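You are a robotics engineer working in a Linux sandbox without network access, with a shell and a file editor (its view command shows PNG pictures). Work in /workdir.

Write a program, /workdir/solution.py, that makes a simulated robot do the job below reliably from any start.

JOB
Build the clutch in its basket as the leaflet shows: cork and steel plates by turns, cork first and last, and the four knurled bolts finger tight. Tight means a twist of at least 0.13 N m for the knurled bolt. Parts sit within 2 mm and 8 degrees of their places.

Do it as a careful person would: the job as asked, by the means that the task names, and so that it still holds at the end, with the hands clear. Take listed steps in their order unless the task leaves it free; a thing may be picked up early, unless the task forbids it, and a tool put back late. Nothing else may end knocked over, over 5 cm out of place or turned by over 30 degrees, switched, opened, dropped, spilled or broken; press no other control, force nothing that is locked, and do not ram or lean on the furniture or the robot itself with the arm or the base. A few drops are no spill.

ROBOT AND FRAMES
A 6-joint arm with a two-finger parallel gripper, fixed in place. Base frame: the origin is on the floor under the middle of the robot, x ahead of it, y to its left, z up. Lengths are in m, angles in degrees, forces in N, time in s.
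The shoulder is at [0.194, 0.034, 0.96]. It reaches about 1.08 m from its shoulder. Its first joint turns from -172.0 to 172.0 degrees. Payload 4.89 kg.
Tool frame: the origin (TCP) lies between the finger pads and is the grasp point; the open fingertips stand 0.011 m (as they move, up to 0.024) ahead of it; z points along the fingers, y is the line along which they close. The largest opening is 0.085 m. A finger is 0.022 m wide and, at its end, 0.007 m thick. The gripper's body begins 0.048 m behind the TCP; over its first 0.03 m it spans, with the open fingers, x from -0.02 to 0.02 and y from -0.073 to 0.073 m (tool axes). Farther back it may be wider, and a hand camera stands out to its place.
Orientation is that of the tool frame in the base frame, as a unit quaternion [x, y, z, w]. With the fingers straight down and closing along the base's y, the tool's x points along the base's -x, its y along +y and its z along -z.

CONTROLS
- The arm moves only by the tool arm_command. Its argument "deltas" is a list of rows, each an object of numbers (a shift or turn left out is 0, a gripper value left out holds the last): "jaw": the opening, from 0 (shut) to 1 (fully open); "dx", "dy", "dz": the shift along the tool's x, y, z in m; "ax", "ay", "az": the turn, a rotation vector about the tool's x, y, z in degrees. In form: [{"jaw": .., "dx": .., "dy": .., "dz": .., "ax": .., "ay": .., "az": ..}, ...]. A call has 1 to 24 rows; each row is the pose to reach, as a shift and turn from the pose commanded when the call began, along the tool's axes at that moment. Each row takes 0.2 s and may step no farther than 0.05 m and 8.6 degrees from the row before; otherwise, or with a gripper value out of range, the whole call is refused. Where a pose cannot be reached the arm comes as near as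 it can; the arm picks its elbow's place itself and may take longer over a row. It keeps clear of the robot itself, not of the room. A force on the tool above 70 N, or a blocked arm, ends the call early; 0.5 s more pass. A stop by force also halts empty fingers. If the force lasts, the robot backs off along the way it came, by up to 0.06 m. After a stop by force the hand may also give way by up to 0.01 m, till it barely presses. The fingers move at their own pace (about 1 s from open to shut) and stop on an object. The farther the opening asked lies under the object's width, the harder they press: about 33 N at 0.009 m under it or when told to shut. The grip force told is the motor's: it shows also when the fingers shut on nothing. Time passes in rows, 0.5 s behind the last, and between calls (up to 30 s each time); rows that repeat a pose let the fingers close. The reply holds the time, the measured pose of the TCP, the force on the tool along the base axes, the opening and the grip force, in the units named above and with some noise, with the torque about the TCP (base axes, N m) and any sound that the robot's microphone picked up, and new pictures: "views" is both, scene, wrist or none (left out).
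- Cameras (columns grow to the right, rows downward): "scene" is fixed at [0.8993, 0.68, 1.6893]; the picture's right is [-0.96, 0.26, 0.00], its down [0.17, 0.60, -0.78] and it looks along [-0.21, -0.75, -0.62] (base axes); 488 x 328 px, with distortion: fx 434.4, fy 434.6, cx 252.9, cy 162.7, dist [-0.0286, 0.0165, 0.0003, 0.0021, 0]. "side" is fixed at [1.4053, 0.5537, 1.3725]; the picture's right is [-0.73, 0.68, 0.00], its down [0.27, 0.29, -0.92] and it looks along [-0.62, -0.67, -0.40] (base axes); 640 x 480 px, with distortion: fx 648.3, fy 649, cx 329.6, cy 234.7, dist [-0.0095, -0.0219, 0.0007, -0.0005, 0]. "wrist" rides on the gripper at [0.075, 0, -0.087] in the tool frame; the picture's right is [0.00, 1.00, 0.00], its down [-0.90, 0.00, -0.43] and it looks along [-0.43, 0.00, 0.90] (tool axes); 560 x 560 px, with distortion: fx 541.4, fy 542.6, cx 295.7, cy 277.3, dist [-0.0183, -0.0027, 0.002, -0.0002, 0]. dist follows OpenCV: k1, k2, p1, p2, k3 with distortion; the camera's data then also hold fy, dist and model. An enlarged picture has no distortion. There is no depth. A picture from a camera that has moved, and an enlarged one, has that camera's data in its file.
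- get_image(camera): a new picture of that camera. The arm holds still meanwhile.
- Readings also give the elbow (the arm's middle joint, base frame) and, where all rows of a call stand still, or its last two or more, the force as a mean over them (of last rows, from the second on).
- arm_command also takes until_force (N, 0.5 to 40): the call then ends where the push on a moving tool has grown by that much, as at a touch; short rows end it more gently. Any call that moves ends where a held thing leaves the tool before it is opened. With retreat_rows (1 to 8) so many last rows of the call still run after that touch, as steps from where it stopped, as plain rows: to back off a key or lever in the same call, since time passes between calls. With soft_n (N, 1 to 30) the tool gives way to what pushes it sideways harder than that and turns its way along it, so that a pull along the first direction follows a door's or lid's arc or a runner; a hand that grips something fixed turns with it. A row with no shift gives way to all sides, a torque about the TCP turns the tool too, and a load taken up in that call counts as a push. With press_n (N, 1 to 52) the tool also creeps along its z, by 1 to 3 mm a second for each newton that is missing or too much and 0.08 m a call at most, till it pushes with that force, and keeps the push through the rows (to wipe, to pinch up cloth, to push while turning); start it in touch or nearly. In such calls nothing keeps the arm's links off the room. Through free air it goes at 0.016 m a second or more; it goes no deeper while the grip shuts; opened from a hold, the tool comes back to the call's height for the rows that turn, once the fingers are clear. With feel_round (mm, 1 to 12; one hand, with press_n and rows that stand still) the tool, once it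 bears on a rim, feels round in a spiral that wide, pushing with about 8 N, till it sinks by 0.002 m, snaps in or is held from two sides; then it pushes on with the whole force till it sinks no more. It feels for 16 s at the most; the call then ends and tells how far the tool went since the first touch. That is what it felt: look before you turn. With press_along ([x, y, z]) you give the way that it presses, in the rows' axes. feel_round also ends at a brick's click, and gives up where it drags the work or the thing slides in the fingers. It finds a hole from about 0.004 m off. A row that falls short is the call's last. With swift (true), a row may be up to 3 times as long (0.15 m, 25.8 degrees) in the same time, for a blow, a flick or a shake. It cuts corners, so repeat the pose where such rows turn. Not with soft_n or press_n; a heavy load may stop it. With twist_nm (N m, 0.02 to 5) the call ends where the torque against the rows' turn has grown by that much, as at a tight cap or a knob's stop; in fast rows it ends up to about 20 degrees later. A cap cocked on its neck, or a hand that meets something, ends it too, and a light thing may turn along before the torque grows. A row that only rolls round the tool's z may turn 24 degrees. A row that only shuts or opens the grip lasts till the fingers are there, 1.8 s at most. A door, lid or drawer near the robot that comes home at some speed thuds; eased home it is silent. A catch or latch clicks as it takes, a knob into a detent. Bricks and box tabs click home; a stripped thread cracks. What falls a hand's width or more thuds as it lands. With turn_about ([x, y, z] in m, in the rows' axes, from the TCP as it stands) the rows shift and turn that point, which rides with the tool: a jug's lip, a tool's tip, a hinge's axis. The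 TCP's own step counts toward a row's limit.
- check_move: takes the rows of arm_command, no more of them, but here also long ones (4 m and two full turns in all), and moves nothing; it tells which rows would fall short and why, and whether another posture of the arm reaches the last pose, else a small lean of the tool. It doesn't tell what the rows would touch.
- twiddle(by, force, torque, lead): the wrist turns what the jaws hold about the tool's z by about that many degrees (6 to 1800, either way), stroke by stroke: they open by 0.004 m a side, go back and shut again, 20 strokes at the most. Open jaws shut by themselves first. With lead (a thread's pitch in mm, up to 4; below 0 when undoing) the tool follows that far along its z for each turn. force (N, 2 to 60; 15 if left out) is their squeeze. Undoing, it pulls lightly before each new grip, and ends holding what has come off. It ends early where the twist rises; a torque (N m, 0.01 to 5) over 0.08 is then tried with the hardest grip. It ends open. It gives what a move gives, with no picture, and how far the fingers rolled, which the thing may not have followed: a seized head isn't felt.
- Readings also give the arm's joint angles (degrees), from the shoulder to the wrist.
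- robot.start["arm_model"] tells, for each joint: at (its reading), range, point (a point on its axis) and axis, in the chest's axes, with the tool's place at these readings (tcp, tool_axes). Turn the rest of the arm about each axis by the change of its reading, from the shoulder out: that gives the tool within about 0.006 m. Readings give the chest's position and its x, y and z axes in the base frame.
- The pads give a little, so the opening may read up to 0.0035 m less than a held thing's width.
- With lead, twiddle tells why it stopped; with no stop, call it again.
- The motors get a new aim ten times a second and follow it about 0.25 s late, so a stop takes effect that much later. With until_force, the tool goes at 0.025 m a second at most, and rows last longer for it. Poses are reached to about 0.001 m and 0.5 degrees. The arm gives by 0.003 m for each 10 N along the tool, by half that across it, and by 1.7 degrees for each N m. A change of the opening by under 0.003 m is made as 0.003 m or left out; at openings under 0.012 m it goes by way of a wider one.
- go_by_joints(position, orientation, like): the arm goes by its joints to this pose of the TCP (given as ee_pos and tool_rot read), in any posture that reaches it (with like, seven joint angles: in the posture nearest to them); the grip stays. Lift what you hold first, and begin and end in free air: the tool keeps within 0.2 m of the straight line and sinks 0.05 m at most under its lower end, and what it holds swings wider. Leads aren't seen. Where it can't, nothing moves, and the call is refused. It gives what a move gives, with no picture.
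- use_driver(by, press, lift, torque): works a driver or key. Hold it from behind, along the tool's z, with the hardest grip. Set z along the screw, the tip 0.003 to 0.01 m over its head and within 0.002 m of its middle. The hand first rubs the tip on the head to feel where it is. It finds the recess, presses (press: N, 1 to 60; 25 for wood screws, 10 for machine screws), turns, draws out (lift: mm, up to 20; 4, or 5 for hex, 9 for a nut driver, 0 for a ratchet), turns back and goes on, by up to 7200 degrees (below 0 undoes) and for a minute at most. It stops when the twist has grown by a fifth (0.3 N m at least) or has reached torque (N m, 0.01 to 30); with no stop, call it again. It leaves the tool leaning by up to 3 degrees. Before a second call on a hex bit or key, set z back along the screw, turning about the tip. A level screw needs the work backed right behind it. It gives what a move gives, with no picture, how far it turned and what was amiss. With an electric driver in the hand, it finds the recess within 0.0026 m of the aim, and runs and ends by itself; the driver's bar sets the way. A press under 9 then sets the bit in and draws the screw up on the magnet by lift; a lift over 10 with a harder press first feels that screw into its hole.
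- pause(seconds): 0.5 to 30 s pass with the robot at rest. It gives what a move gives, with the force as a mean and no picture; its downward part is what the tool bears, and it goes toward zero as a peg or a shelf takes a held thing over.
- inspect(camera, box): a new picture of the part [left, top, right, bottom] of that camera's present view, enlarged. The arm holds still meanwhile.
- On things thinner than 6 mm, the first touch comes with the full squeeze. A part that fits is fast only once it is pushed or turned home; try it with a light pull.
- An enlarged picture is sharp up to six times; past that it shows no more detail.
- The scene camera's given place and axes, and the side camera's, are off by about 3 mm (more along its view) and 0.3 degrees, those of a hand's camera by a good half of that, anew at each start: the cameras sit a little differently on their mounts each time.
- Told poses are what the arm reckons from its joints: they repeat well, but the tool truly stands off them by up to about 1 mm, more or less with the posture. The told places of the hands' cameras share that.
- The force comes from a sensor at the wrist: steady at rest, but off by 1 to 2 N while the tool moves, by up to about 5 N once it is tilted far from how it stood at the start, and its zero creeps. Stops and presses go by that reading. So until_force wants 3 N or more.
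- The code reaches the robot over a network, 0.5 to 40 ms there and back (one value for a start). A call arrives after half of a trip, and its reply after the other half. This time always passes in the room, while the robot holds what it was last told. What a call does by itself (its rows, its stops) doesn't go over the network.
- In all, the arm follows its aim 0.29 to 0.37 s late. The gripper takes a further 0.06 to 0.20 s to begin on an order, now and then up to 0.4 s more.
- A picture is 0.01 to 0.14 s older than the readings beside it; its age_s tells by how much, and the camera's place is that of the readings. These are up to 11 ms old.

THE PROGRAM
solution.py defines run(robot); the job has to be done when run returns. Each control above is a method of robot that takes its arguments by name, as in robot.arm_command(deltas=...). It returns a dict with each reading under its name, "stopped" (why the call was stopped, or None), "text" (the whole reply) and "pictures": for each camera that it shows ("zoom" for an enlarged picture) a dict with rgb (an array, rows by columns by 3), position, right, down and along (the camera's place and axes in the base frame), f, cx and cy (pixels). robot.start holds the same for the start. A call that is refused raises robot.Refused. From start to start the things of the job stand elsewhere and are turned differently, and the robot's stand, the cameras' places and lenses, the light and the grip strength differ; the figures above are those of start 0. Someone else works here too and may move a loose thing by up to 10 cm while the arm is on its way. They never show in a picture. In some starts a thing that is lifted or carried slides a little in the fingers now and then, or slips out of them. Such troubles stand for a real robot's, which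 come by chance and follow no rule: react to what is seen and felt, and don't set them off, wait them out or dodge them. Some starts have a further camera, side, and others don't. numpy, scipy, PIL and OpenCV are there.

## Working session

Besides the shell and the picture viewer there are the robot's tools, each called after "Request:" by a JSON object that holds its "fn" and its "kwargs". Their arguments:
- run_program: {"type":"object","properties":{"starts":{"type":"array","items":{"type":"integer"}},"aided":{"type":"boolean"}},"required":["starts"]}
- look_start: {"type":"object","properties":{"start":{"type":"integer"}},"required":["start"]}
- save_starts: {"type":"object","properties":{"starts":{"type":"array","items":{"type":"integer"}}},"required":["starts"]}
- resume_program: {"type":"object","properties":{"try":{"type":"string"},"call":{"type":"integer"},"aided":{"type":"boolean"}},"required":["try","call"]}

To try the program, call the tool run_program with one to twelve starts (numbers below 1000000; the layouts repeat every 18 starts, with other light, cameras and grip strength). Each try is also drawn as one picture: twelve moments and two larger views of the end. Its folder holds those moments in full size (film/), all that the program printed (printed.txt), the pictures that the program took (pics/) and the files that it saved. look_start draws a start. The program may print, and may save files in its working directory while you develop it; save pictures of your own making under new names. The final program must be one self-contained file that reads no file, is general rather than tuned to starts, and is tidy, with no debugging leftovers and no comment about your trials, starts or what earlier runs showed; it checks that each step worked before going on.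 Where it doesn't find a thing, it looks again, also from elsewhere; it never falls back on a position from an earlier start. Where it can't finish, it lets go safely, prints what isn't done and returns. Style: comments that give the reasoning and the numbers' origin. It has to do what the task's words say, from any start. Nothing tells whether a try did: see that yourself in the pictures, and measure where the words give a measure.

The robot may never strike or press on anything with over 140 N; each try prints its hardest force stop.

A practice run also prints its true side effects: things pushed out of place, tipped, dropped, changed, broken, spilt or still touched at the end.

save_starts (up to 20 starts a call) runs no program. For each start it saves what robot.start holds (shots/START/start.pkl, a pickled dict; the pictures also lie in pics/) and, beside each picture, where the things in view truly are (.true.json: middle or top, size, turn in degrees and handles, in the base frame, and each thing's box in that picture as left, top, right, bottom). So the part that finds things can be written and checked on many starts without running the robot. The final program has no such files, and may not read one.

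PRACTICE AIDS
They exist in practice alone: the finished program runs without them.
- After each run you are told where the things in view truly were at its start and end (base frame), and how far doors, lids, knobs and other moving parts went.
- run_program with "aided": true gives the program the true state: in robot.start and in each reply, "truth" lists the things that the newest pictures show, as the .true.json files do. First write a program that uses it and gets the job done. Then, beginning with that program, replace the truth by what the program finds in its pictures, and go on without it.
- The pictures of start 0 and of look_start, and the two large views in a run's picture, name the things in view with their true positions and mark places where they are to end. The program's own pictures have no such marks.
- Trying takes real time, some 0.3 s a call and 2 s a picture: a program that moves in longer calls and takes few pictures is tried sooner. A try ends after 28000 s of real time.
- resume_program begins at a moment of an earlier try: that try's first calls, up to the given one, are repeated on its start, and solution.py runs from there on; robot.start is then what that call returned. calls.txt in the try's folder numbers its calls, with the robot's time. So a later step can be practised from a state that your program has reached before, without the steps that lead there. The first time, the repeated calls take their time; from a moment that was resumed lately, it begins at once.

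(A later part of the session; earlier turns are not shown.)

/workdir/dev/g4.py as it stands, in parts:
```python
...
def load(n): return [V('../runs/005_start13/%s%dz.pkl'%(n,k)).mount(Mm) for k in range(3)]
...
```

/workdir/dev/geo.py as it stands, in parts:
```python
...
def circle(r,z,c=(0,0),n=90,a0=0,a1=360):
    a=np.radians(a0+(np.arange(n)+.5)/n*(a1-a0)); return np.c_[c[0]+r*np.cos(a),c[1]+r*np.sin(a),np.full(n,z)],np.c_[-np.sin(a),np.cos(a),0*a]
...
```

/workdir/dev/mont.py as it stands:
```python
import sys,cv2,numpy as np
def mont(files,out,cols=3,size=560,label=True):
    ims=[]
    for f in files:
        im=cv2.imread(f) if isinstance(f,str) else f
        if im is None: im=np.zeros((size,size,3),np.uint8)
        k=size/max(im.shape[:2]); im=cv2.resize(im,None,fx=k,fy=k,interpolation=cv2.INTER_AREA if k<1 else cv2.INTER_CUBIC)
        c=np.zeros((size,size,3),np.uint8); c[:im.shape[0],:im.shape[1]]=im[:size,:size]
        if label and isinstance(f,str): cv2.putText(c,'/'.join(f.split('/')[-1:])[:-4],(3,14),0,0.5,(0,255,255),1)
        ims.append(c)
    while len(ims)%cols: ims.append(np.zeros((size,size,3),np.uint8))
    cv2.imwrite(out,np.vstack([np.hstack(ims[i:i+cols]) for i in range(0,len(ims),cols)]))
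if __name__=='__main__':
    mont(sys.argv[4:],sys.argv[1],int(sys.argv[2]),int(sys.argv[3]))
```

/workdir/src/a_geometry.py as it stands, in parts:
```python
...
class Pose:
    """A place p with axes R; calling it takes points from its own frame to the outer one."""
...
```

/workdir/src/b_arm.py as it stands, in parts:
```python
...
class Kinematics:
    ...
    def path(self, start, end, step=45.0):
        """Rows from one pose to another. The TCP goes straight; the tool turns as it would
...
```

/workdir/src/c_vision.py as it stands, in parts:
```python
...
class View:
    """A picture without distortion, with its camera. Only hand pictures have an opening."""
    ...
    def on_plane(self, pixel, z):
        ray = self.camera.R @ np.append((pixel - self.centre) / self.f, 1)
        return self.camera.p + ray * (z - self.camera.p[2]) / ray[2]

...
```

Request:
{"fn": "run_program", "kwargs": {"starts": [0,1,2,3,4,5]}}

```text
start 0: the program ran to its end; ended at 43 s after 33 calls; force stops 0; side effects: none; picture: runs/010_start0/film.png
truly, at the start (base frame, m): thrust washer middle [0.736, -0.545, 0.759], turned -135.0 degrees; clutch hub middle [0.475, -0.412, 0.764], turned 167.0 degrees; pressure plate middle [0.394, -0.767, 0.766], turned -157.0 degrees; cork plate middle [0.691, -0.177, 0.759], turned -135.0 degrees; steel plate middle [0.384, -0.554, 0.759], turned -135.0 degrees; cork plate middle [0.585, -0.283, 0.759], turned -135.0 degrees; steel plate middle [0.278, -0.66, 0.759], turned -135.0 degrees; cork plate middle [0.793, -0.279, 0.759], turned -135.0 degrees; steel plate middle [0.486, -0.655, 0.759], turned -135.0 degrees; cork plate middle [0.687, -0.385, 0.759], turned -135.0 degrees; thrust button middle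 [0.351, -0.644, 0.758], turned -61.0 degrees; clutch spring middle [0.872, -0.1, 0.752], turned -84.0 degrees; clutch spring middle [0.74, -0.073, 0.752], turned 120.0 degrees; clutch spring middle [0.959, -0.333, 0.752], turned 38.0 degrees; clutch spring middle [0.819, -0.053, 0.752], turned -172.0 degrees; knurled bolt middle [0.136, -0.811, 0.749], turned -135.0 degrees
truly, at the end (base frame, m): thrust washer middle [0.736, -0.545, 0.759], turned -135.0 degrees; clutch hub middle [0.475, -0.412, 0.764], turned 167.0 degrees; pressure plate middle [0.394, -0.767, 0.766], turned -157.0 degrees; cork plate middle [0.691, -0.177, 0.759], turned -135.0 degrees; steel plate middle [0.384, -0.554, 0.759], turned -135.0 degrees; cork plate middle [0.585, -0.283, 0.759], turned -135.0 degrees; steel plate middle [0.278, -0.66, 0.759], turned -135.0 degrees; cork plate middle [0.793, -0.279, 0.759], turned -135.0 degrees; steel plate middle [0.486, -0.655, 0.759], turned -135.0 degrees; cork plate middle [0.687, -0.385, 0.759], turned -135.0 degrees; thrust button middle [0.351, -0.644, 0.758], turned -61.0 degrees; clutch spring middle [0.872, -0.1, 0.752], turned -84.0 degrees; clutch spring middle [0.74, -0.073, 0.752], turned 120.0 degrees; clutch spring middle [0.959, -0.333, 0.752], turned 38.0 degrees; clutch spring middle [0.819, -0.053, 0.752], turned -172.0 degrees; knurled bolt middle [0.136, -0.811, 0.749], turned -135.0 degrees
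guess [ 611.12607732 -487.35440793  747.        ] 598.3159790039062 -522.78369140625 137.40049743652344 137.4913787841797 45.01218795776367
[ 598.26447357 -522.89410793  741.49264842] 134.92958135731135 0.6585732797714571
cal [ 598.37289855 -524.8982729   738.8442061 ] 134.9769400484765 [0.06498099 1.13907867 0.86314353] [ 0.16365704 -0.17122086 -0.0700829 ] [0.65, 0.7, 0.72, 0.66, 0.75, 0.73, 0.68] 0.8460612297058105
110 170 25 False
110 500 5 True
-130 500 -5 True
-130 170 5 True
-130 -170 5 True
-130 -500 -5 True
110 -500 5 True
110 -170 25 True

start 1: the program ran to its end; ended at 43 s after 33 calls; force stops 0; side effects: none; picture: runs/010_start1/film.png
truly, at the start (base frame, m): thrust washer middle [0.669, -0.646, 0.759], turned -138.0 degrees; clutch hub middle [0.409, -0.481, 0.764], turned 107.0 degrees; pressure plate middle [0.309, -0.776, 0.765], turned 31.0 degrees; cork plate middle [0.66, -0.278, 0.759], turned -135.0 degrees; steel plate middle [0.314, -0.618, 0.759], turned -136.0 degrees; cork plate middle [0.554, -0.384, 0.759], turned -135.0 degrees; steel plate middle [0.207, -0.723, 0.759], turned -136.0 degrees; cork plate middle [0.762, -0.38, 0.759], turned -135.0 degrees; steel plate middle [0.415, -0.721, 0.759], turned -136.0 degrees; cork plate middle [0.656, -0.486, 0.759], turned -135.0 degrees; thrust button middle [0.502, -0.503, 0.748], turned -18.0 degrees; clutch spring middle [0.918, -0.276, 0.752], turned 165.0 degrees; clutch spring middle [0.959, -0.42, 0.752], turned -154.0 degrees; clutch spring middle [0.852, -0.16, 0.752], turned 134.0 degrees; clutch spring middle [0.847, -0.219, 0.752], turned -169.0 degrees; knurled bolt middle [0.104, -0.764, 0.751], turned 119.0 degrees
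truly, at the end (base frame, m): thrust washer middle [0.669, -0.646, 0.759], turned -138.0 degrees; clutch hub middle [0.409, -0.481, 0.764], turned 107.0 degrees; pressure plate middle [0.309, -0.776, 0.765], turned 31.0 degrees; cork plate middle [0.66, -0.278, 0.759], turned -135.0 degrees; steel plate middle [0.314, -0.618, 0.759], turned -136.0 degrees; cork plate middle [0.554, -0.384, 0.759], turned -135.0 degrees; steel plate middle [0.207, -0.723, 0.759], turned -136.0 degrees; cork plate middle [0.762, -0.38, 0.759], turned -135.0 degrees; steel plate middle [0.415, -0.721, 0.759], turned -136.0 degrees; cork plate middle [0.656, -0.486, 0.759], turned -135.0 degrees; thrust button middle [0.502, -0.503, 0.748], turned -18.0 degrees; clutch spring middle [0.918, -0.276, 0.752], turned 165.0 degrees; clutch spring middle [0.959, -0.42, 0.752], turned -154.0 degrees; clutch spring middle [0.852, -0.16, 0.752], turned 134.0 degrees; clutch spring middle [0.847, -0.219, 0.752], turned -169.0 degrees; knurled bolt middle [0.104, -0.764, 0.751], turned 119.0 degrees
guess [ 477.98361822 -595.60889506  747.        ] 525.06787109375 -597.8062744140625 139.40855407714844 139.2000274658203 45.00832748413086
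[ 524.26151726 -597.53132447  746.80836547] 135.00392874775434 0.6202721887488936
cal [ 526.84069502 -597.2991529   739.98416572] 134.92942006949826 [1.22453294 0.89110922 4.14762137] [0.13350419 0.05067624 0.03646963] [0.62, 0.64, 0.67, 0.56, 0.64, 0.64, 0.66] 0.8091204166412354
110 170 15 False
110 500 5 True
-130 500 -15 True
-130 170 -5 True
-130 -170 5 True
-130 -500 -5 True
110 -500 15 True
110 -170 25 True

start 2: the program ran to its end; ended at 45 s after 33 calls; force stops 0; side effects: none; picture: runs/010_start2/film.png
truly, at the start (base frame, m): thrust washer middle [0.649, -0.58, 0.759], turned -140.0 degrees; clutch hub middle [0.377, -0.446, 0.764], turned -76.0 degrees; pressure plate middle [0.278, -0.755, 0.765], turned 109.0 degrees; cork plate middle [0.624, -0.242, 0.759], turned -135.0 degrees; steel plate middle [0.284, -0.585, 0.759], turned -133.0 degrees; cork plate middle [0.518, -0.348, 0.759], turned -135.0 degrees; steel plate middle [0.181, -0.695, 0.759], turned -133.0 degrees; cork plate middle [0.726, -0.344, 0.759], turned -135.0 degrees; steel plate middle [0.389, -0.684, 0.759], turned -133.0 degrees; cork plate middle [0.62, -0.45, 0.759], turned -135.0 degrees; thrust button middle [0.632, -0.523, 0.75], turned 128.0 degrees; clutch spring middle [0.533, -0.215, 0.752], turned -129.0 degrees; clutch spring middle [0.818, -0.387, 0.752], turned 107.0 degrees; clutch spring middle [0.886, -0.436, 0.752], turned -49.0 degrees; clutch spring middle [0.799, -0.15, 0.752], turned -88.0 degrees; knurled bolt middle [0.052, -0.686, 0.749], turned 173.0 degrees
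truly, at the end (base frame, m): thrust washer middle [0.649, -0.58, 0.759], turned -140.0 degrees; clutch hub middle [0.377, -0.446, 0.764], turned -76.0 degrees; pressure plate middle [0.278, -0.755, 0.765], turned 109.0 degrees; cork plate middle [0.624, -0.242, 0.759], turned -135.0 degrees; steel plate middle [0.284, -0.585, 0.759], turned -133.0 degrees; cork plate middle [0.518, -0.348, 0.759], turned -135.0 degrees; steel plate middle [0.181, -0.695, 0.759], turned -133.0 degrees; cork plate middle [0.726, -0.344, 0.759], turned -135.0 degrees; steel plate middle [0.389, -0.684, 0.759], turned -133.0 degrees; cork plate middle [0.62, -0.45, 0.759], turned -135.0 degrees; thrust button middle [0.632, -0.523, 0.75], turned 128.0 degrees; clutch spring middle [0.533, -0.215, 0.752], turned -129.0 degrees; clutch spring middle [0.818, -0.387, 0.752], turned 107.0 degrees; clutch spring middle [0.886, -0.436, 0.752], turned -49.0 degrees; clutch spring middle [0.799, -0.15, 0.752], turned -88.0 degrees; knurled bolt middle [0.052, -0.686, 0.749], turned 173.0 degrees
guess [ 448.01350416 -574.09146245  747.        ] 492.12017822265625 -563.3800659179688 138.10252380371094 137.95977783203125 45.01872634887695
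[ 491.57760453 -563.43936038  743.84334016] 134.98287568026976 0.6366322418106314
cal [ 491.77523312 -561.03468514  739.61366849] 134.98637260821891 [ 1.12261434 -1.13457605  1.3363941 ] [ 0.21683324 -0.06825488 -0.06127254] [0.61, 0.61, 0.64, 0.54, 0.63, 0.64, 0.63] 0.8794450759887695
110 170 25 True
110 500 5 True
-130 500 -5 True
-130 170 5 True
-130 -170 5 True
-130 -500 -5 True
110 -500 15 True
110 -170 25 True

start 3: the program ran to its end; ended at 44 s after 33 calls; force stops 0; side effects: none; picture: runs/010_start3/film.png
truly, at the start (base frame, m): thrust washer middle [0.729, -0.577, 0.759], turned -139.0 degrees; clutch hub middle [0.502, -0.389, 0.764], turned -129.0 degrees; pressure plate middle [0.38, -0.715, 0.766], turned 70.0 degrees; cork plate middle [0.73, -0.207, 0.759], turned -135.0 degrees; steel plate middle [0.392, -0.533, 0.759], turned -137.0 degrees; cork plate middle [0.624, -0.313, 0.759], turned -135.0 degrees; steel plate middle [0.282, -0.635, 0.759], turned -137.0 degrees; cork plate middle [0.832, -0.309, 0.759], turned -135.0 degrees; steel plate middle [0.49, -0.638, 0.759], turned -137.0 degrees; cork plate middle [0.726, -0.415, 0.759], turned -135.0 degrees; thrust button middle [0.413, -0.843, 0.75], turned -134.0 degrees; clutch spring middle [0.961, -0.247, 0.752], turned -121.0 degrees; clutch spring middle [0.863, -0.405, 0.752], turned 117.0 degrees; clutch spring middle [0.564, -0.252, 0.752], turned 179.0 degrees; clutch spring middle [0.937, -0.069, 0.752], turned -8.0 degrees; knurled bolt middle [0.134, -0.747, 0.749], turned -59.0 degrees
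truly, at the end (base frame, m): thrust washer middle [0.729, -0.577, 0.759], turned -139.0 degrees; clutch hub middle [0.502, -0.389, 0.764], turned -129.0 degrees; pressure plate middle [0.38, -0.715, 0.766], turned 70.0 degrees; cork plate middle [0.73, -0.207, 0.759], turned -135.0 degrees; steel plate middle [0.392, -0.533, 0.759], turned -137.0 degrees; cork plate middle [0.624, -0.313, 0.759], turned -135.0 degrees; steel plate middle [0.282, -0.635, 0.759], turned -137.0 degrees; cork plate middle [0.832, -0.309, 0.759], turned -135.0 degrees; steel plate middle [0.49, -0.638, 0.759], turned -137.0 degrees; cork plate middle [0.726, -0.415, 0.759], turned -135.0 degrees; thrust button middle [0.413, -0.843, 0.75], turned -134.0 degrees; clutch spring middle [0.961, -0.247, 0.752], turned -121.0 degrees; clutch spring middle [0.863, -0.405, 0.752], turned 117.0 degrees; clutch spring middle [0.564, -0.252, 0.752], turned 179.0 degrees; clutch spring middle [0.937, -0.069, 0.752], turned -8.0 degrees; knurled bolt middle [0.134, -0.747, 0.749], turned -59.0 degrees
guess [ 546.77781335 -545.91653061  747.        ] 594.1453857421875 -526.1533813476562 137.68507385253906 138.23280334472656 45.14532470703125
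[ 593.90764096 -526.07564294  744.08350256] 135.3378066824896 0.6344164349019537
cal [ 597.26891556 -527.30261173  739.59378483] 135.12539609780924 [0.27234803 1.72854547 2.24822738] [0.02083873 0.11172767 0.04970422] [0.65, 0.64, 0.68, 0.58, 0.65, 0.67, 0.68] 0.8806414604187012
110 170 25 False
110 500 5 True
-130 500 -5 True
-130 170 5 True
-130 -170 5 True
-130 -500 -5 True
110 -500 5 True
110 -170 25 True

start 4: the program ran to its end; ended at 44 s after 33 calls; force stops 0; side effects: none; picture: runs/010_start4/film.png
truly, at the start (base frame, m): thrust washer middle [0.611, 0.459, 0.759], turned -39.0 degrees; clutch hub middle [0.441, 0.234, 0.764], turned -38.0 degrees; pressure plate middle [0.786, 0.146, 0.766], turned 26.0 degrees; cork plate middle [0.246, 0.473, 0.759], turned -47.0 degrees; steel plate middle [0.579, 0.125, 0.759], turned -42.0 degrees; cork plate middle [0.349, 0.363, 0.759], turned -47.0 degrees; steel plate middle [0.691, 0.024, 0.759], turned -42.0 degrees; cork plate middle [0.352, 0.571, 0.759], turned -47.0 degrees; steel plate middle [0.675, 0.232, 0.759], turned -42.0 degrees; cork plate middle [0.454, 0.461, 0.759], turned -47.0 degrees; thrust button middle [0.863, 0.253, 0.75], turned -108.0 degrees; clutch spring middle [0.318, 0.74, 0.752], turned -11.0 degrees; clutch spring middle [0.113, 0.603, 0.752], turned -1.0 degrees; clutch spring middle [0.243, 0.65, 0.76], turned -171.0 degrees; clutch spring middle [0.192, 0.4, 0.752], turned -178.0 degrees; knurled bolt middle [0.73, -0.093, 0.749], turned -149.0 degrees
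truly, at the end (base frame, m): thrust washer middle [0.611, 0.459, 0.759], turned -39.0 degrees; clutch hub middle [0.441, 0.234, 0.764], turned -38.0 degrees; pressure plate middle [0.786, 0.146, 0.766], turned 26.0 degrees; cork plate middle [0.246, 0.473, 0.759], turned -47.0 degrees; steel plate middle [0.579, 0.125, 0.759], turned -42.0 degrees; cork plate middle [0.349, 0.363, 0.759], turned -47.0 degrees; steel plate middle [0.691, 0.024, 0.759], turned -42.0 degrees; cork plate middle [0.352, 0.571, 0.759], turned -47.0 degrees; steel plate middle [0.675, 0.232, 0.759], turned -42.0 degrees; cork plate middle [0.454, 0.461, 0.759], turned -47.0 degrees; thrust button middle [0.863, 0.253, 0.75], turned -108.0 degrees; clutch spring middle [0.318, 0.74, 0.752], turned -11.0 degrees; clutch spring middle [0.113, 0.603, 0.752], turned -1.0 degrees; clutch spring middle [0.243, 0.65, 0.76], turned -171.0 degrees; clutch spring middle [0.192, 0.4, 0.752], turned -178.0 degrees; knurled bolt middle [0.73, -0.093, 0.749], turned -149.0 degrees
guess [510.74843613 356.72421442 747.        ] 562.76220703125 349.91265869140625 137.83920288085938 137.83563232421875 44.96586990356445
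[562.53334923 349.85306697 742.03658923] -135.02196211287074 0.6902961567245113
cal [562.96481106 349.05939134 739.12885464] -134.99991812671257 [-0.05964113  0.50152387  0.70234559] [ 0.25800773 -0.05983805  0.0407444 ] [0.7, 0.69, 0.7, 0.59, 0.66, 0.69, 0.7] 0.8398158550262451
110 170 25 True
110 500 15 True
-130 500 -5 True
-130 170 15 True
-130 -170 15 True
-130 -500 5 True
110 -500 25 True
110 -170 25 True

start 5: the program crashed; ended at 3 s after 2 calls; force stops 0; side effects: none; picture: runs/010_start5/film.png
truly, at the start (base frame, m): thrust washer middle [0.699, -0.461, 0.759], turned -132.0 degrees; clutch hub middle [0.396, -0.309, 0.764], turned -101.0 degrees; pressure plate middle [0.351, -0.638, 0.767], turned 133.0 degrees; cork plate middle [0.66, -0.136, 0.759], turned -135.0 degrees; steel plate middle [0.313, -0.483, 0.759], turned -135.0 degrees; cork plate middle [0.554, -0.243, 0.759], turned -135.0 degrees; steel plate middle [0.207, -0.589, 0.759], turned -135.0 degrees; cork plate middle [0.762, -0.238, 0.759], turned -135.0 degrees; steel plate middle [0.415, -0.585, 0.759], turned -135.0 degrees; cork plate middle [0.655, -0.344, 0.759], turned -135.0 degrees; thrust button middle [0.33, -0.492, 0.758], turned 78.0 degrees; clutch spring middle [0.596, -0.068, 0.752], turned -125.0 degrees; clutch spring middle [0.856, -0.283, 0.752], turned -80.0 degrees; clutch spring middle [0.811, -0.466, 0.752], turned 112.0 degrees; clutch spring middle [0.766, -0.435, 0.752], turned 37.0 degrees; knurled bolt middle [0.079, -0.668, 0.749], turned -6.0 degrees
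truly, at the end (base frame, m): thrust washer middle [0.699, -0.461, 0.759], turned -132.0 degrees; clutch hub middle [0.396, -0.309, 0.764], turned -101.0 degrees; pressure plate middle [0.351, -0.638, 0.767], turned 133.0 degrees; cork plate middle [0.66, -0.136, 0.759], turned -135.0 degrees; steel plate middle [0.313, -0.483, 0.759], turned -135.0 degrees; cork plate middle [0.554, -0.243, 0.759], turned -135.0 degrees; steel plate middle [0.207, -0.589, 0.759], turned -135.0 degrees; cork plate middle [0.762, -0.238, 0.759], turned -135.0 degrees; steel plate middle [0.415, -0.585, 0.759], turned -135.0 degrees; cork plate middle [0.655, -0.344, 0.759], turned -135.0 degrees; thrust button middle [0.33, -0.492, 0.758], turned 78.0 degrees; clutch spring middle [0.596, -0.068, 0.752], turned -125.0 degrees; clutch spring middle [0.856, -0.283, 0.752], turned -80.0 degrees; clutch spring middle [0.811, -0.466, 0.752], turned 112.0 degrees; clutch spring middle [0.766, -0.435, 0.752], turned 37.0 degrees; knurled bolt middle [0.079, -0.668, 0.749], turned -6.0 degrees
Traceback (most recent call last):
  File "solution.py", line 669, in run
    pts = pts[np.linalg.norm(pts - guess, axis=1) < 170]
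                             ~~~~^~~~~~~
ValueError: operands could not be broadcast together with shapes (0,) (3,)
```

```bash
cd /workdir && cat runs/010_start0/calls.txt | cut -c1-260 | tail -22; ls runs/010_start0 runs/010_start5/pics; python3 dev/mont.py pics/m1.png 2 560 runs/010_start5/pics/*wrist.png shots/5/pics/000_scene.png
```

```text
12 15.3 s inspect
13 19.0 s arm_command
14 19.0 s inspect
15 20.8 s arm_command
16 20.8 s inspect
17 24.9 s arm_command
18 26.9 s arm_command
19 27.0 s get_image
20 29.4 s arm_command
21 29.4 s get_image
22 31.3 s arm_command
23 31.3 s get_image
24 33.5 s arm_command
25 33.5 s get_image
26 36.0 s arm_command
27 36.0 s get_image
28 38.3 s arm_command
29 38.3 s get_image
30 40.1 s arm_command
31 40.2 s get_image
32 42.6 s arm_command
33 42.6 s get_image
runs/010_start0:
calls.txt
film
film.png
pics
printed.txt
solution.py
survey.pkl

runs/010_start5/pics:
000_scene.json
000_scene.png
000_side.json
000_side.png
000_wrist.json
000_wrist.png
002_wrist.json
002_wrist.png
```

View /workdir/pics/m1.png

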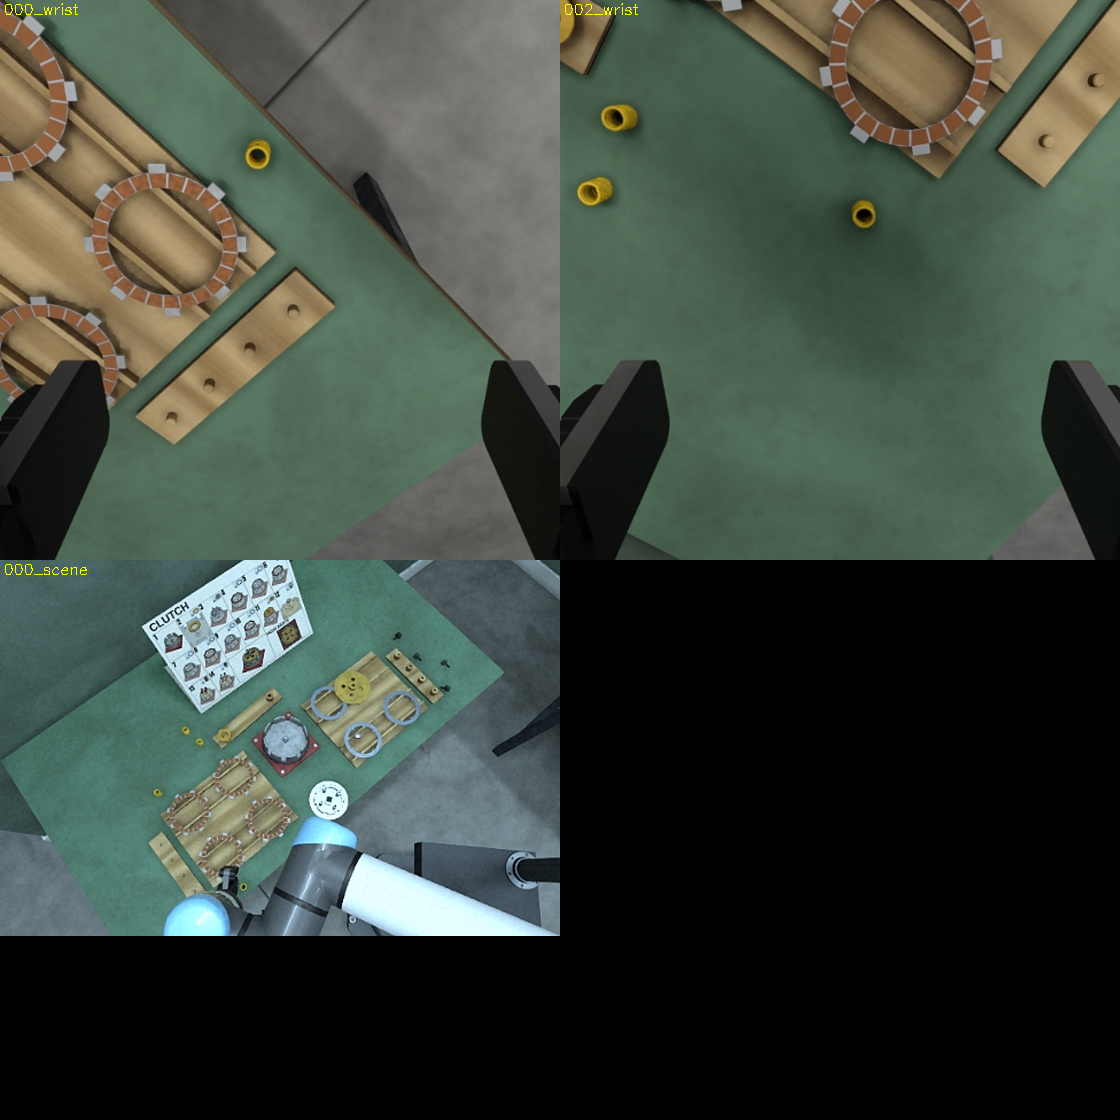

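```bash
cd /workdir && python3 dev/mont.py pics/m1.png 4 488 $(for i in 0 1 2 3 4 5 6 7 8 9 10 11 12 13 14 15 16 17; do echo shots/$i/pics/000_scene.png; done); cat dev/mont.py; python3 - <<'E'
import numpy as np,cv2,glob
for i in range(18):
    s=''
    for c in ('scene','wrist','side'):
        im=cv2.imread(f'shots/{i}/pics/000_{c}.png')
        if im is None: continue
        im=cv2.GaussianBlur(im[...,::-1].astype(np.float32),(0,0),1.5)
        r,g,b=im.reshape(-1,3).T
        m=(g>1.2*r)&(g>1.08*b)&(g>40)
        med=np.median(im.reshape(-1,3)[m],0)
        s+=f' {c} {m.mean():.2f} {med.round()} {med[0]/med[1]:.2f} {med[2]/med[1]:.2f}'
    print(i,s)
E
```

```text
import sys,cv2,numpy as np
def mont(files,out,cols=3,size=560,label=True):
    ims=[]
    for f in files:
        im=cv2.imread(f) if isinstance(f,str) else f
        if im is None: im=np.zeros((size,size,3),np.uint8)
        k=size/max(im.shape[:2]); im=cv2.resize(im,None,fx=k,fy=k,interpolation=cv2.INTER_AREA if k<1 else cv2.INTER_CUBIC)
        c=np.zeros((size,size,3),np.uint8); c[:im.shape[0],:im.shape[1]]=im[:size,:size]
        if label and isinstance(f,str): cv2.putText(c,'/'.join(f.split('/')[-1:])[:-4],(3,14),0,0.5,(0,255,255),1)
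        ims.append(c)
    while len(ims)%cols: ims.append(np.zeros((size,size,3),np.uint8))
    cv2.imwrite(out,np.vstack([np.hstack(ims[i:i+cols]) for i in range(0,len(ims),cols)]))
if __name__=='__main__':
    mont(sys.argv[4:],sys.argv[1],int(sys.argv[2]),int(sys.argv[3]))
0  scene 0.15 [116. 142. 107.] 0.82 0.75 wrist 0.20 [115. 146. 111.] 0.79 0.76 side 0.19 [116. 144. 110.] 0.80 0.77
1  scene 0.18 [ 85. 108.  81.] 0.78 0.75 wrist 0.25 [ 89. 114.  87.] 0.78 0.77 side 0.12 [102. 127.  97.] 0.81 0.77
2  scene 0.01 [ 91. 110.  81.] 0.83 0.73 wrist 0.29 [100. 122.  90.] 0.82 0.74 side 0.01 [ 85. 103.  77.] 0.83 0.74
3  scene 0.19 [ 84. 104.  77.] 0.80 0.74 wrist 0.29 [ 79. 101.  78.] 0.78 0.77 side 0.14 [ 96. 121.  93.] 0.79 0.76
4  scene 0.00 [ 84. 101.  73.] 0.83 0.72 wrist 0.00 [nan nan nan] nan nan side 0.08 [113. 137. 106.] 0.82 0.77
5  scene 0.29 [ 78. 121. 109.] 0.64 0.90 wrist 0.35 [ 84. 111.  91.] 0.75 0.82 side 0.19 [110. 135. 106.] 0.81 0.79
6  scene 0.03 [ 99. 120.  85.] 0.83 0.71 wrist 0.27 [117. 143. 108.] 0.82 0.76 side 0.08 [140. 170. 128.] 0.82 0.75
7  scene 0.18 [79. 99. 81.] 0.80 0.81 wrist 0.43 [66. 88. 73.] 0.75 0.83 side 0.24 [ 97. 123. 103.] 0.79 0.84
8  scene 0.06 [ 93. 114.  81.] 0.81 0.71 wrist 0.00 [nan nan nan] nan nan side 0.02 [104. 125.  93.] 0.83 0.74
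9  scene 0.19 [127. 160. 129.] 0.79 0.81 wrist 0.46 [ 84. 110.  89.] 0.76 0.81 side 0.20 [111. 140. 112.] 0.79 0.80
10  scene 0.13 [ 87. 107.  80.] 0.82 0.75 wrist 0.00 [102. 123.  92.] 0.83 0.75 side 0.10 [114. 138. 105.] 0.83 0.76
11  scene 0.00 [ 95. 114.  82.] 0.83 0.72 wrist 0.00 [107. 128.  94.] 0.83 0.73 side 0.00 [ 92. 115. 105.] 0.80 0.91
12  scene 0.02 [101. 122.  85.] 0.83 0.70 wrist 0.00 [ 93. 112.  79.] 0.83 0.70 side 0.02 [110. 133.  93.] 0.83 0.70
13  scene 0.23 [101. 130.  99.] 0.78 0.76 wrist 0.41 [ 88. 111.  83.] 0.79 0.75 side 0.37 [107. 143. 115.] 0.75 0.80
14  scene 0.20 [ 89. 111.  84.] 0.80 0.76 wrist 0.38 [ 98. 120.  90.] 0.81 0.75 side 0.13 [117. 145. 116.] 0.81 0.80
15  scene 0.08 [112. 136. 101.] 0.82 0.74 wrist 0.42 [ 95. 116.  87.] 0.82 0.75 side 0.06 [132. 159. 123.] 0.83 0.77
16  scene 0.01 [ 90. 109.  79.] 0.83 0.72 wrist 0.11 [82. 99. 73.] 0.82 0.73 side 0.05 [105. 127.  96.] 0.83 0.75
17  scene 0.23 [106. 134. 109.] 0.79 0.81 wrist 0.36 [ 95. 123. 100.] 0.77 0.81 side 0.23 [108. 139. 119.] 0.78 0.85
numpy/_core/fromnumeric.py:3860: RuntimeWarning: Mean of empty slice.
  return _methods._mean(a, axis=axis, dtype=dtype,
numpy/_core/_methods.py:136: RuntimeWarning: invalid value encountered in divide
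  ret = um.true_divide(
```

View /workdir/pics/m1.png

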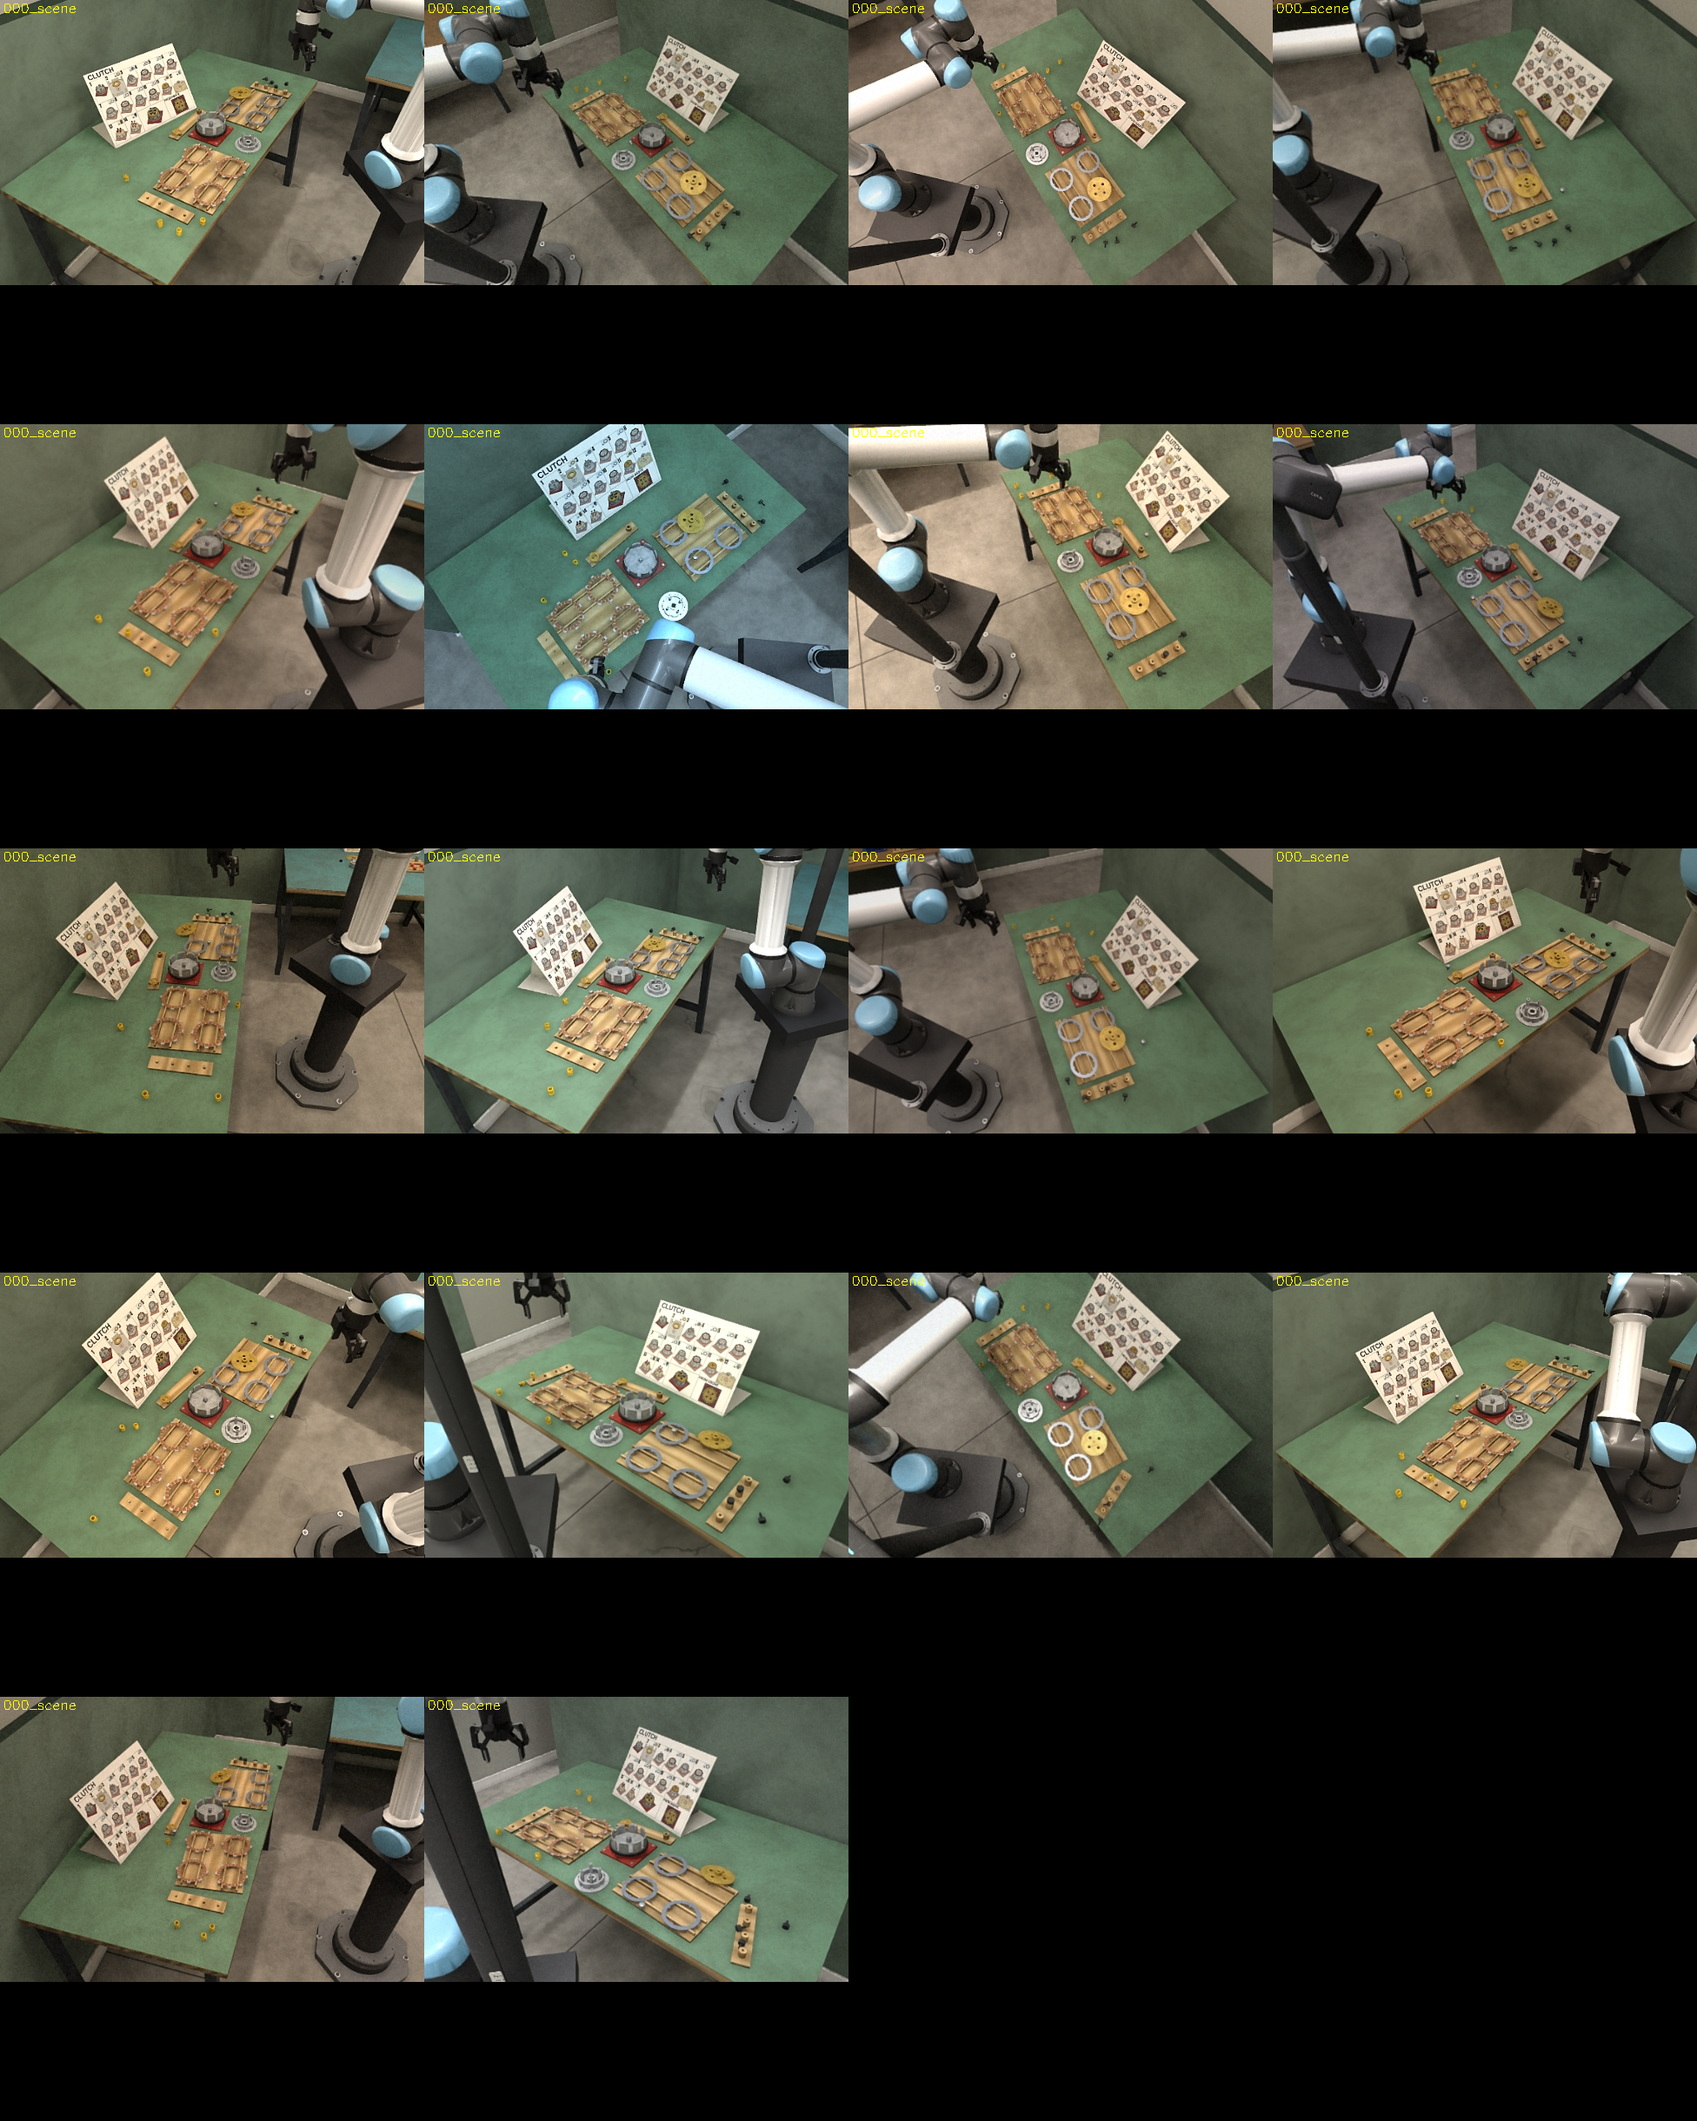

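```bash
cd /workdir; cat > dev/load.py <<'E'
import sys,pickle,glob,numpy as np,cv2
sys.path.insert(0,'/workdir/dev')
from mont import mont
src=''.join(open(f).read() for f in sorted(glob.glob('/workdir/src/[a-y]_*.py')))
exec(compile(src,'src','exec'),globals())
def undump(d,mount=Pose()):
    v=View(dict(rgb=d['rgb'],f=d['f'],cx=d['c'][0],cy=d['c'][1],position=d['p']/1000,right=d['R'][:,0],down=d['R'][:,1],along=d['R'][:,2]),mount,d['opening'])
    return v
def bgr(v): return np.clip(v.rgb if hasattr(v,'rgb') else v,0,255).astype(np.uint8)[...,::-1].copy()
E
python3 - <<'E'
exec(open('/workdir/dev/load.py').read())
d=pickle.load(open('/workdir/runs/010_start1/survey.pkl','rb'))
mont([bgr(v['rgb']) for v in [d['first']]+d['survey']],'pics/m1.png',3,560)
E
```

```text
(no output)
```

View /workdir/pics/m1.png

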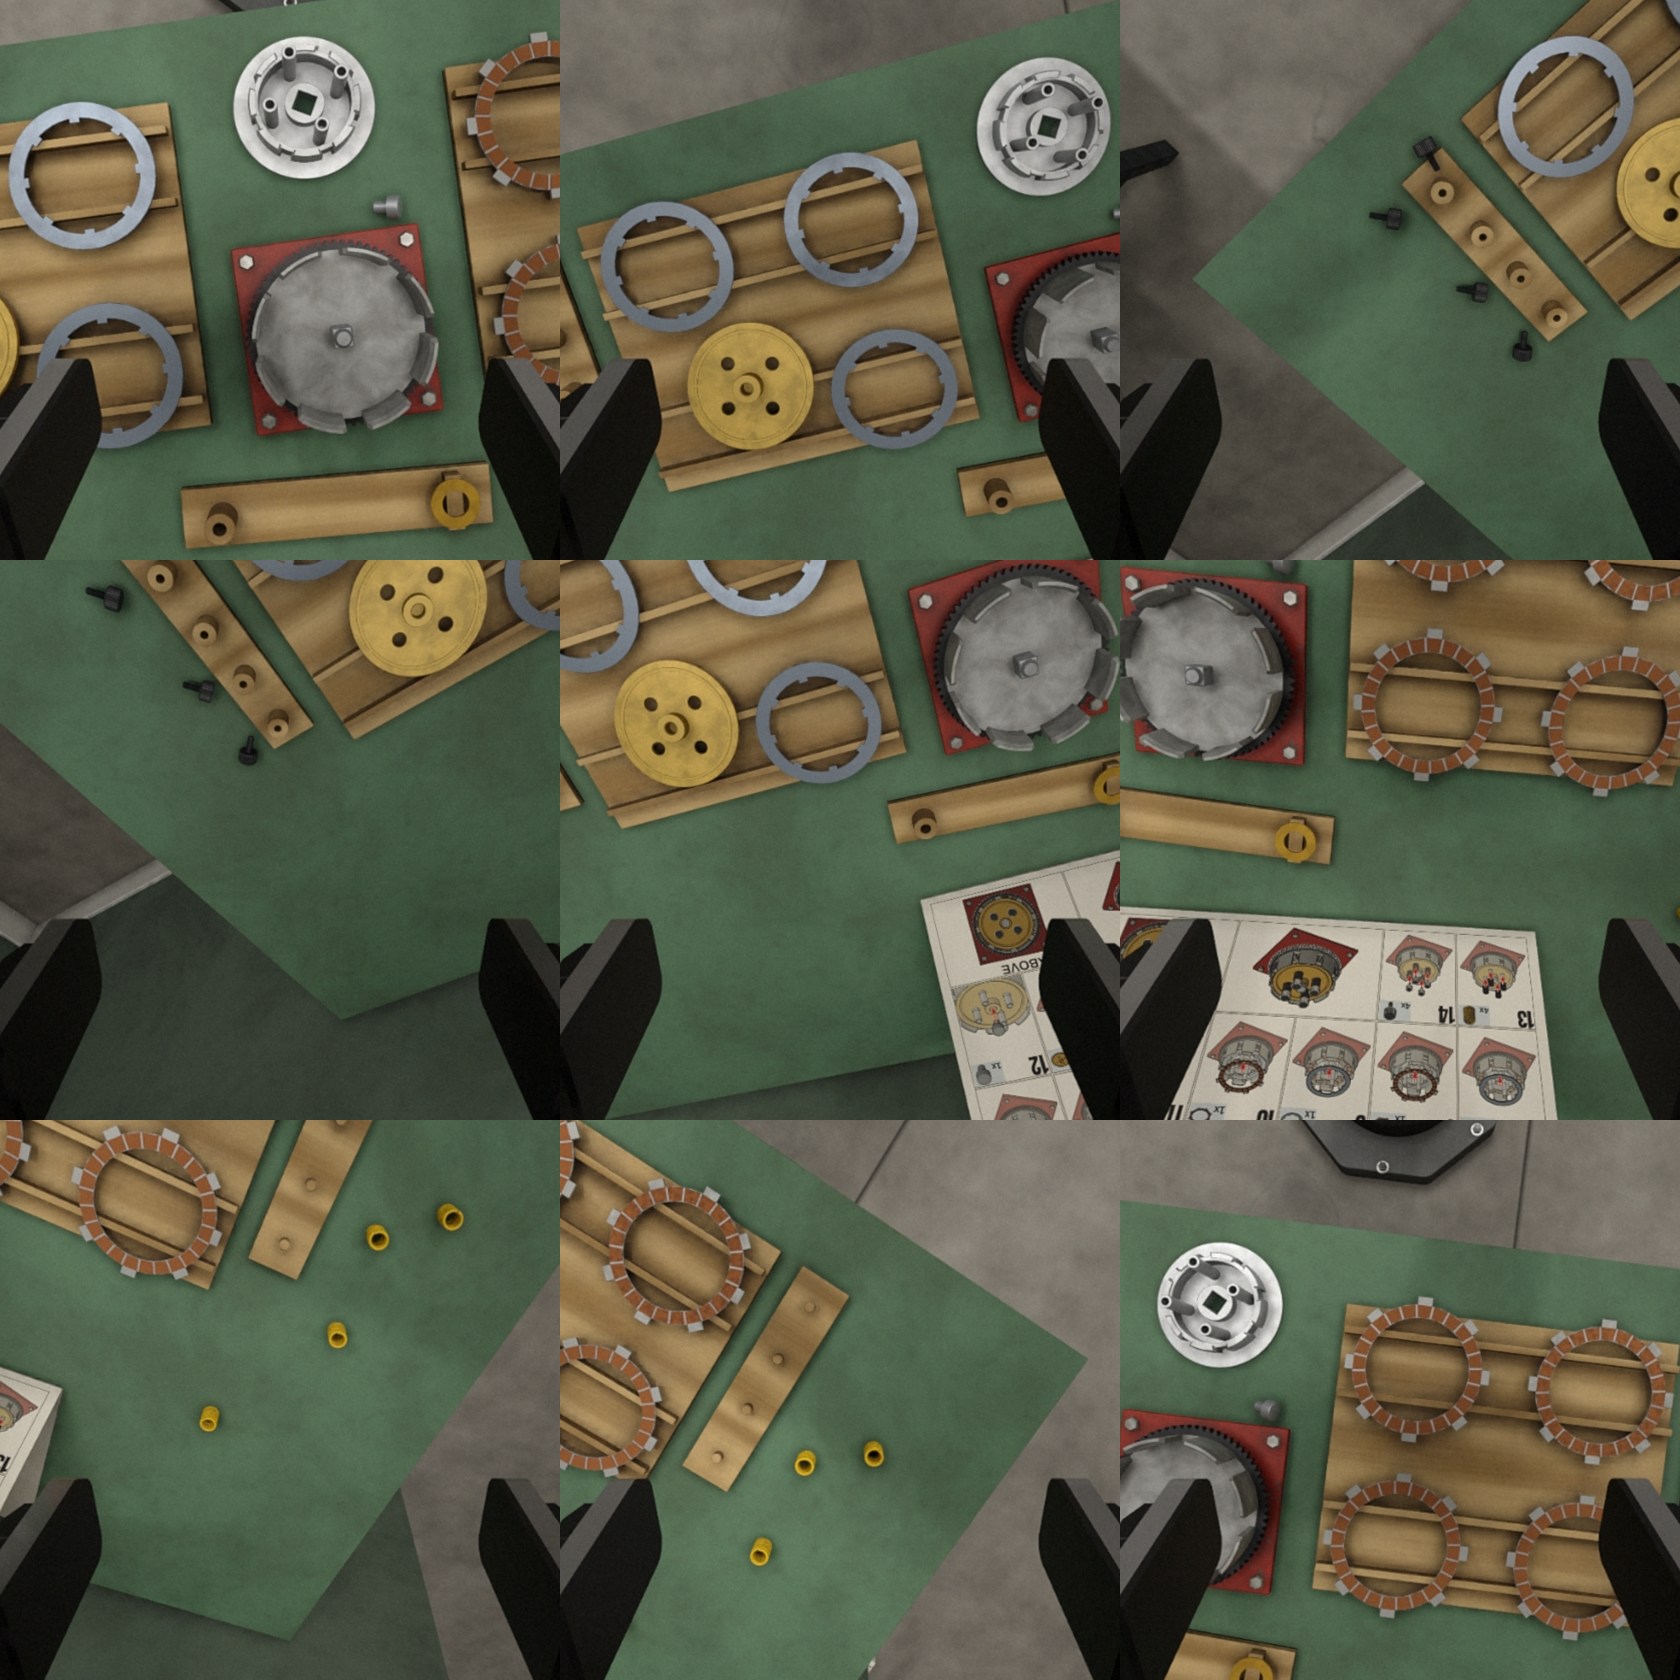

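```bash
cd /workdir && cat > dev/t_red.py <<'E'
exec(open('/workdir/dev/load.py').read())
import json
def chroma(rgb):
    s=np.log(cv2.GaussianBlur(rgb,(0,0),0.8).clip(0)+4)
    return s[...,0]-s[...,1], s[...,2]-s[...,1], s[...,1]
ims=[]
for i in range(18):
    st=pickle.load(open(f'shots/{i}/start.pkl','rb'))
    v=View(st['pictures']['scene'])
    u,w,l=chroma(v.rgb)
    m=(-(u+w)/2>0.15)&(abs(u-w)<0.55)&(l>3.6)
    du,dw=np.median(u[m])+0.21,np.median(w[m])+0.25
    u-=du;w-=dw
    red=((u>0.55)&(w>-0.5*u))
    dens=cv2.GaussianBlur(red.astype(np.float32),(0,0),10)
    y,x=np.unravel_index(np.argmax(dens),dens.shape)
    d2=dens.copy(); cv2.circle(d2,(int(x),int(y)),50,0,-1)
    print(i,m.mean().round(2),du.round(2),dw.round(2),v.on_plane(np.array([x,y]),747).round(),dens.max().round(2),d2.max().round(2),np.median(u[red]).round(2),np.median(w[red]).round(2))
    im=bgr(v); im[red]=(255,0,255); ims.append(im)
cv2.imwrite('pics/m1.png',np.vstack([np.hstack([cv2.resize(x,(400,269)) for x in ims[k:k+3]]) for k in range(0,18,3)]))
E
python3 dev/t_red.py
```

```text
0 0.38 0.04 -0.01 [ 609. -481.  747.] 0.26 0.03 0.86 -0.22
1 0.38 0.04 -0.0 [ 478. -596.  747.] 0.21 0.0 0.79 -0.19
2 0.21 0.06 -0.04 [ 440. -559.  747.] 0.08 0.01 0.61 -0.13
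3 0.35 0.02 -0.03 [ 544. -539.  747.] 0.24 0.0 0.82 -0.18
4 0.27 0.07 -0.04 [505. 354. 747.] 0.3 0.01 0.92 -0.22
5 0.45 -0.21 0.15 [ 533. -393.  747.] 0.14 0.02 0.63 -0.11
6 0.26 0.06 -0.07 [ 471. -531.  747.] 0.25 0.01 0.76 -0.2
7 0.2 -0.01 0.05 [ 462. -456.  747.] 0.25 0.01 0.84 -0.17
8 0.42 0.06 -0.08 [ 532. -402.  747.] 0.25 0.02 0.89 -0.22
9 0.3 -0.01 0.05 [ 609. -342.  747.] 0.27 0.01 0.85 -0.22
10 0.23 0.03 -0.02 [ 546. -541.  747.] 0.19 0.0 0.75 -0.15
11 0.3 0.07 -0.05 [ 527. -396.  747.] 0.32 0.02 0.87 -0.21
12 0.37 0.06 -0.08 [ 574. -506.  747.] 0.26 0.03 0.74 -0.17
13 0.36 -0.01 -0.0 [ 400. -454.  747.] 0.33 0.02 0.87 -0.21
14 0.32 0.01 -0.01 [ 482. -479.  747.] 0.05 0.0 0.59 -0.13
15 0.34 0.05 -0.03 [ 464. -479.  747.] 0.29 0.02 0.86 -0.21
16 0.27 0.06 -0.05 [ 565. -515.  747.] 0.25 0.02 0.88 -0.21
17 0.26 -0.02 0.04 [ 534. -382.  747.] 0.35 0.01 0.88 -0.2
```

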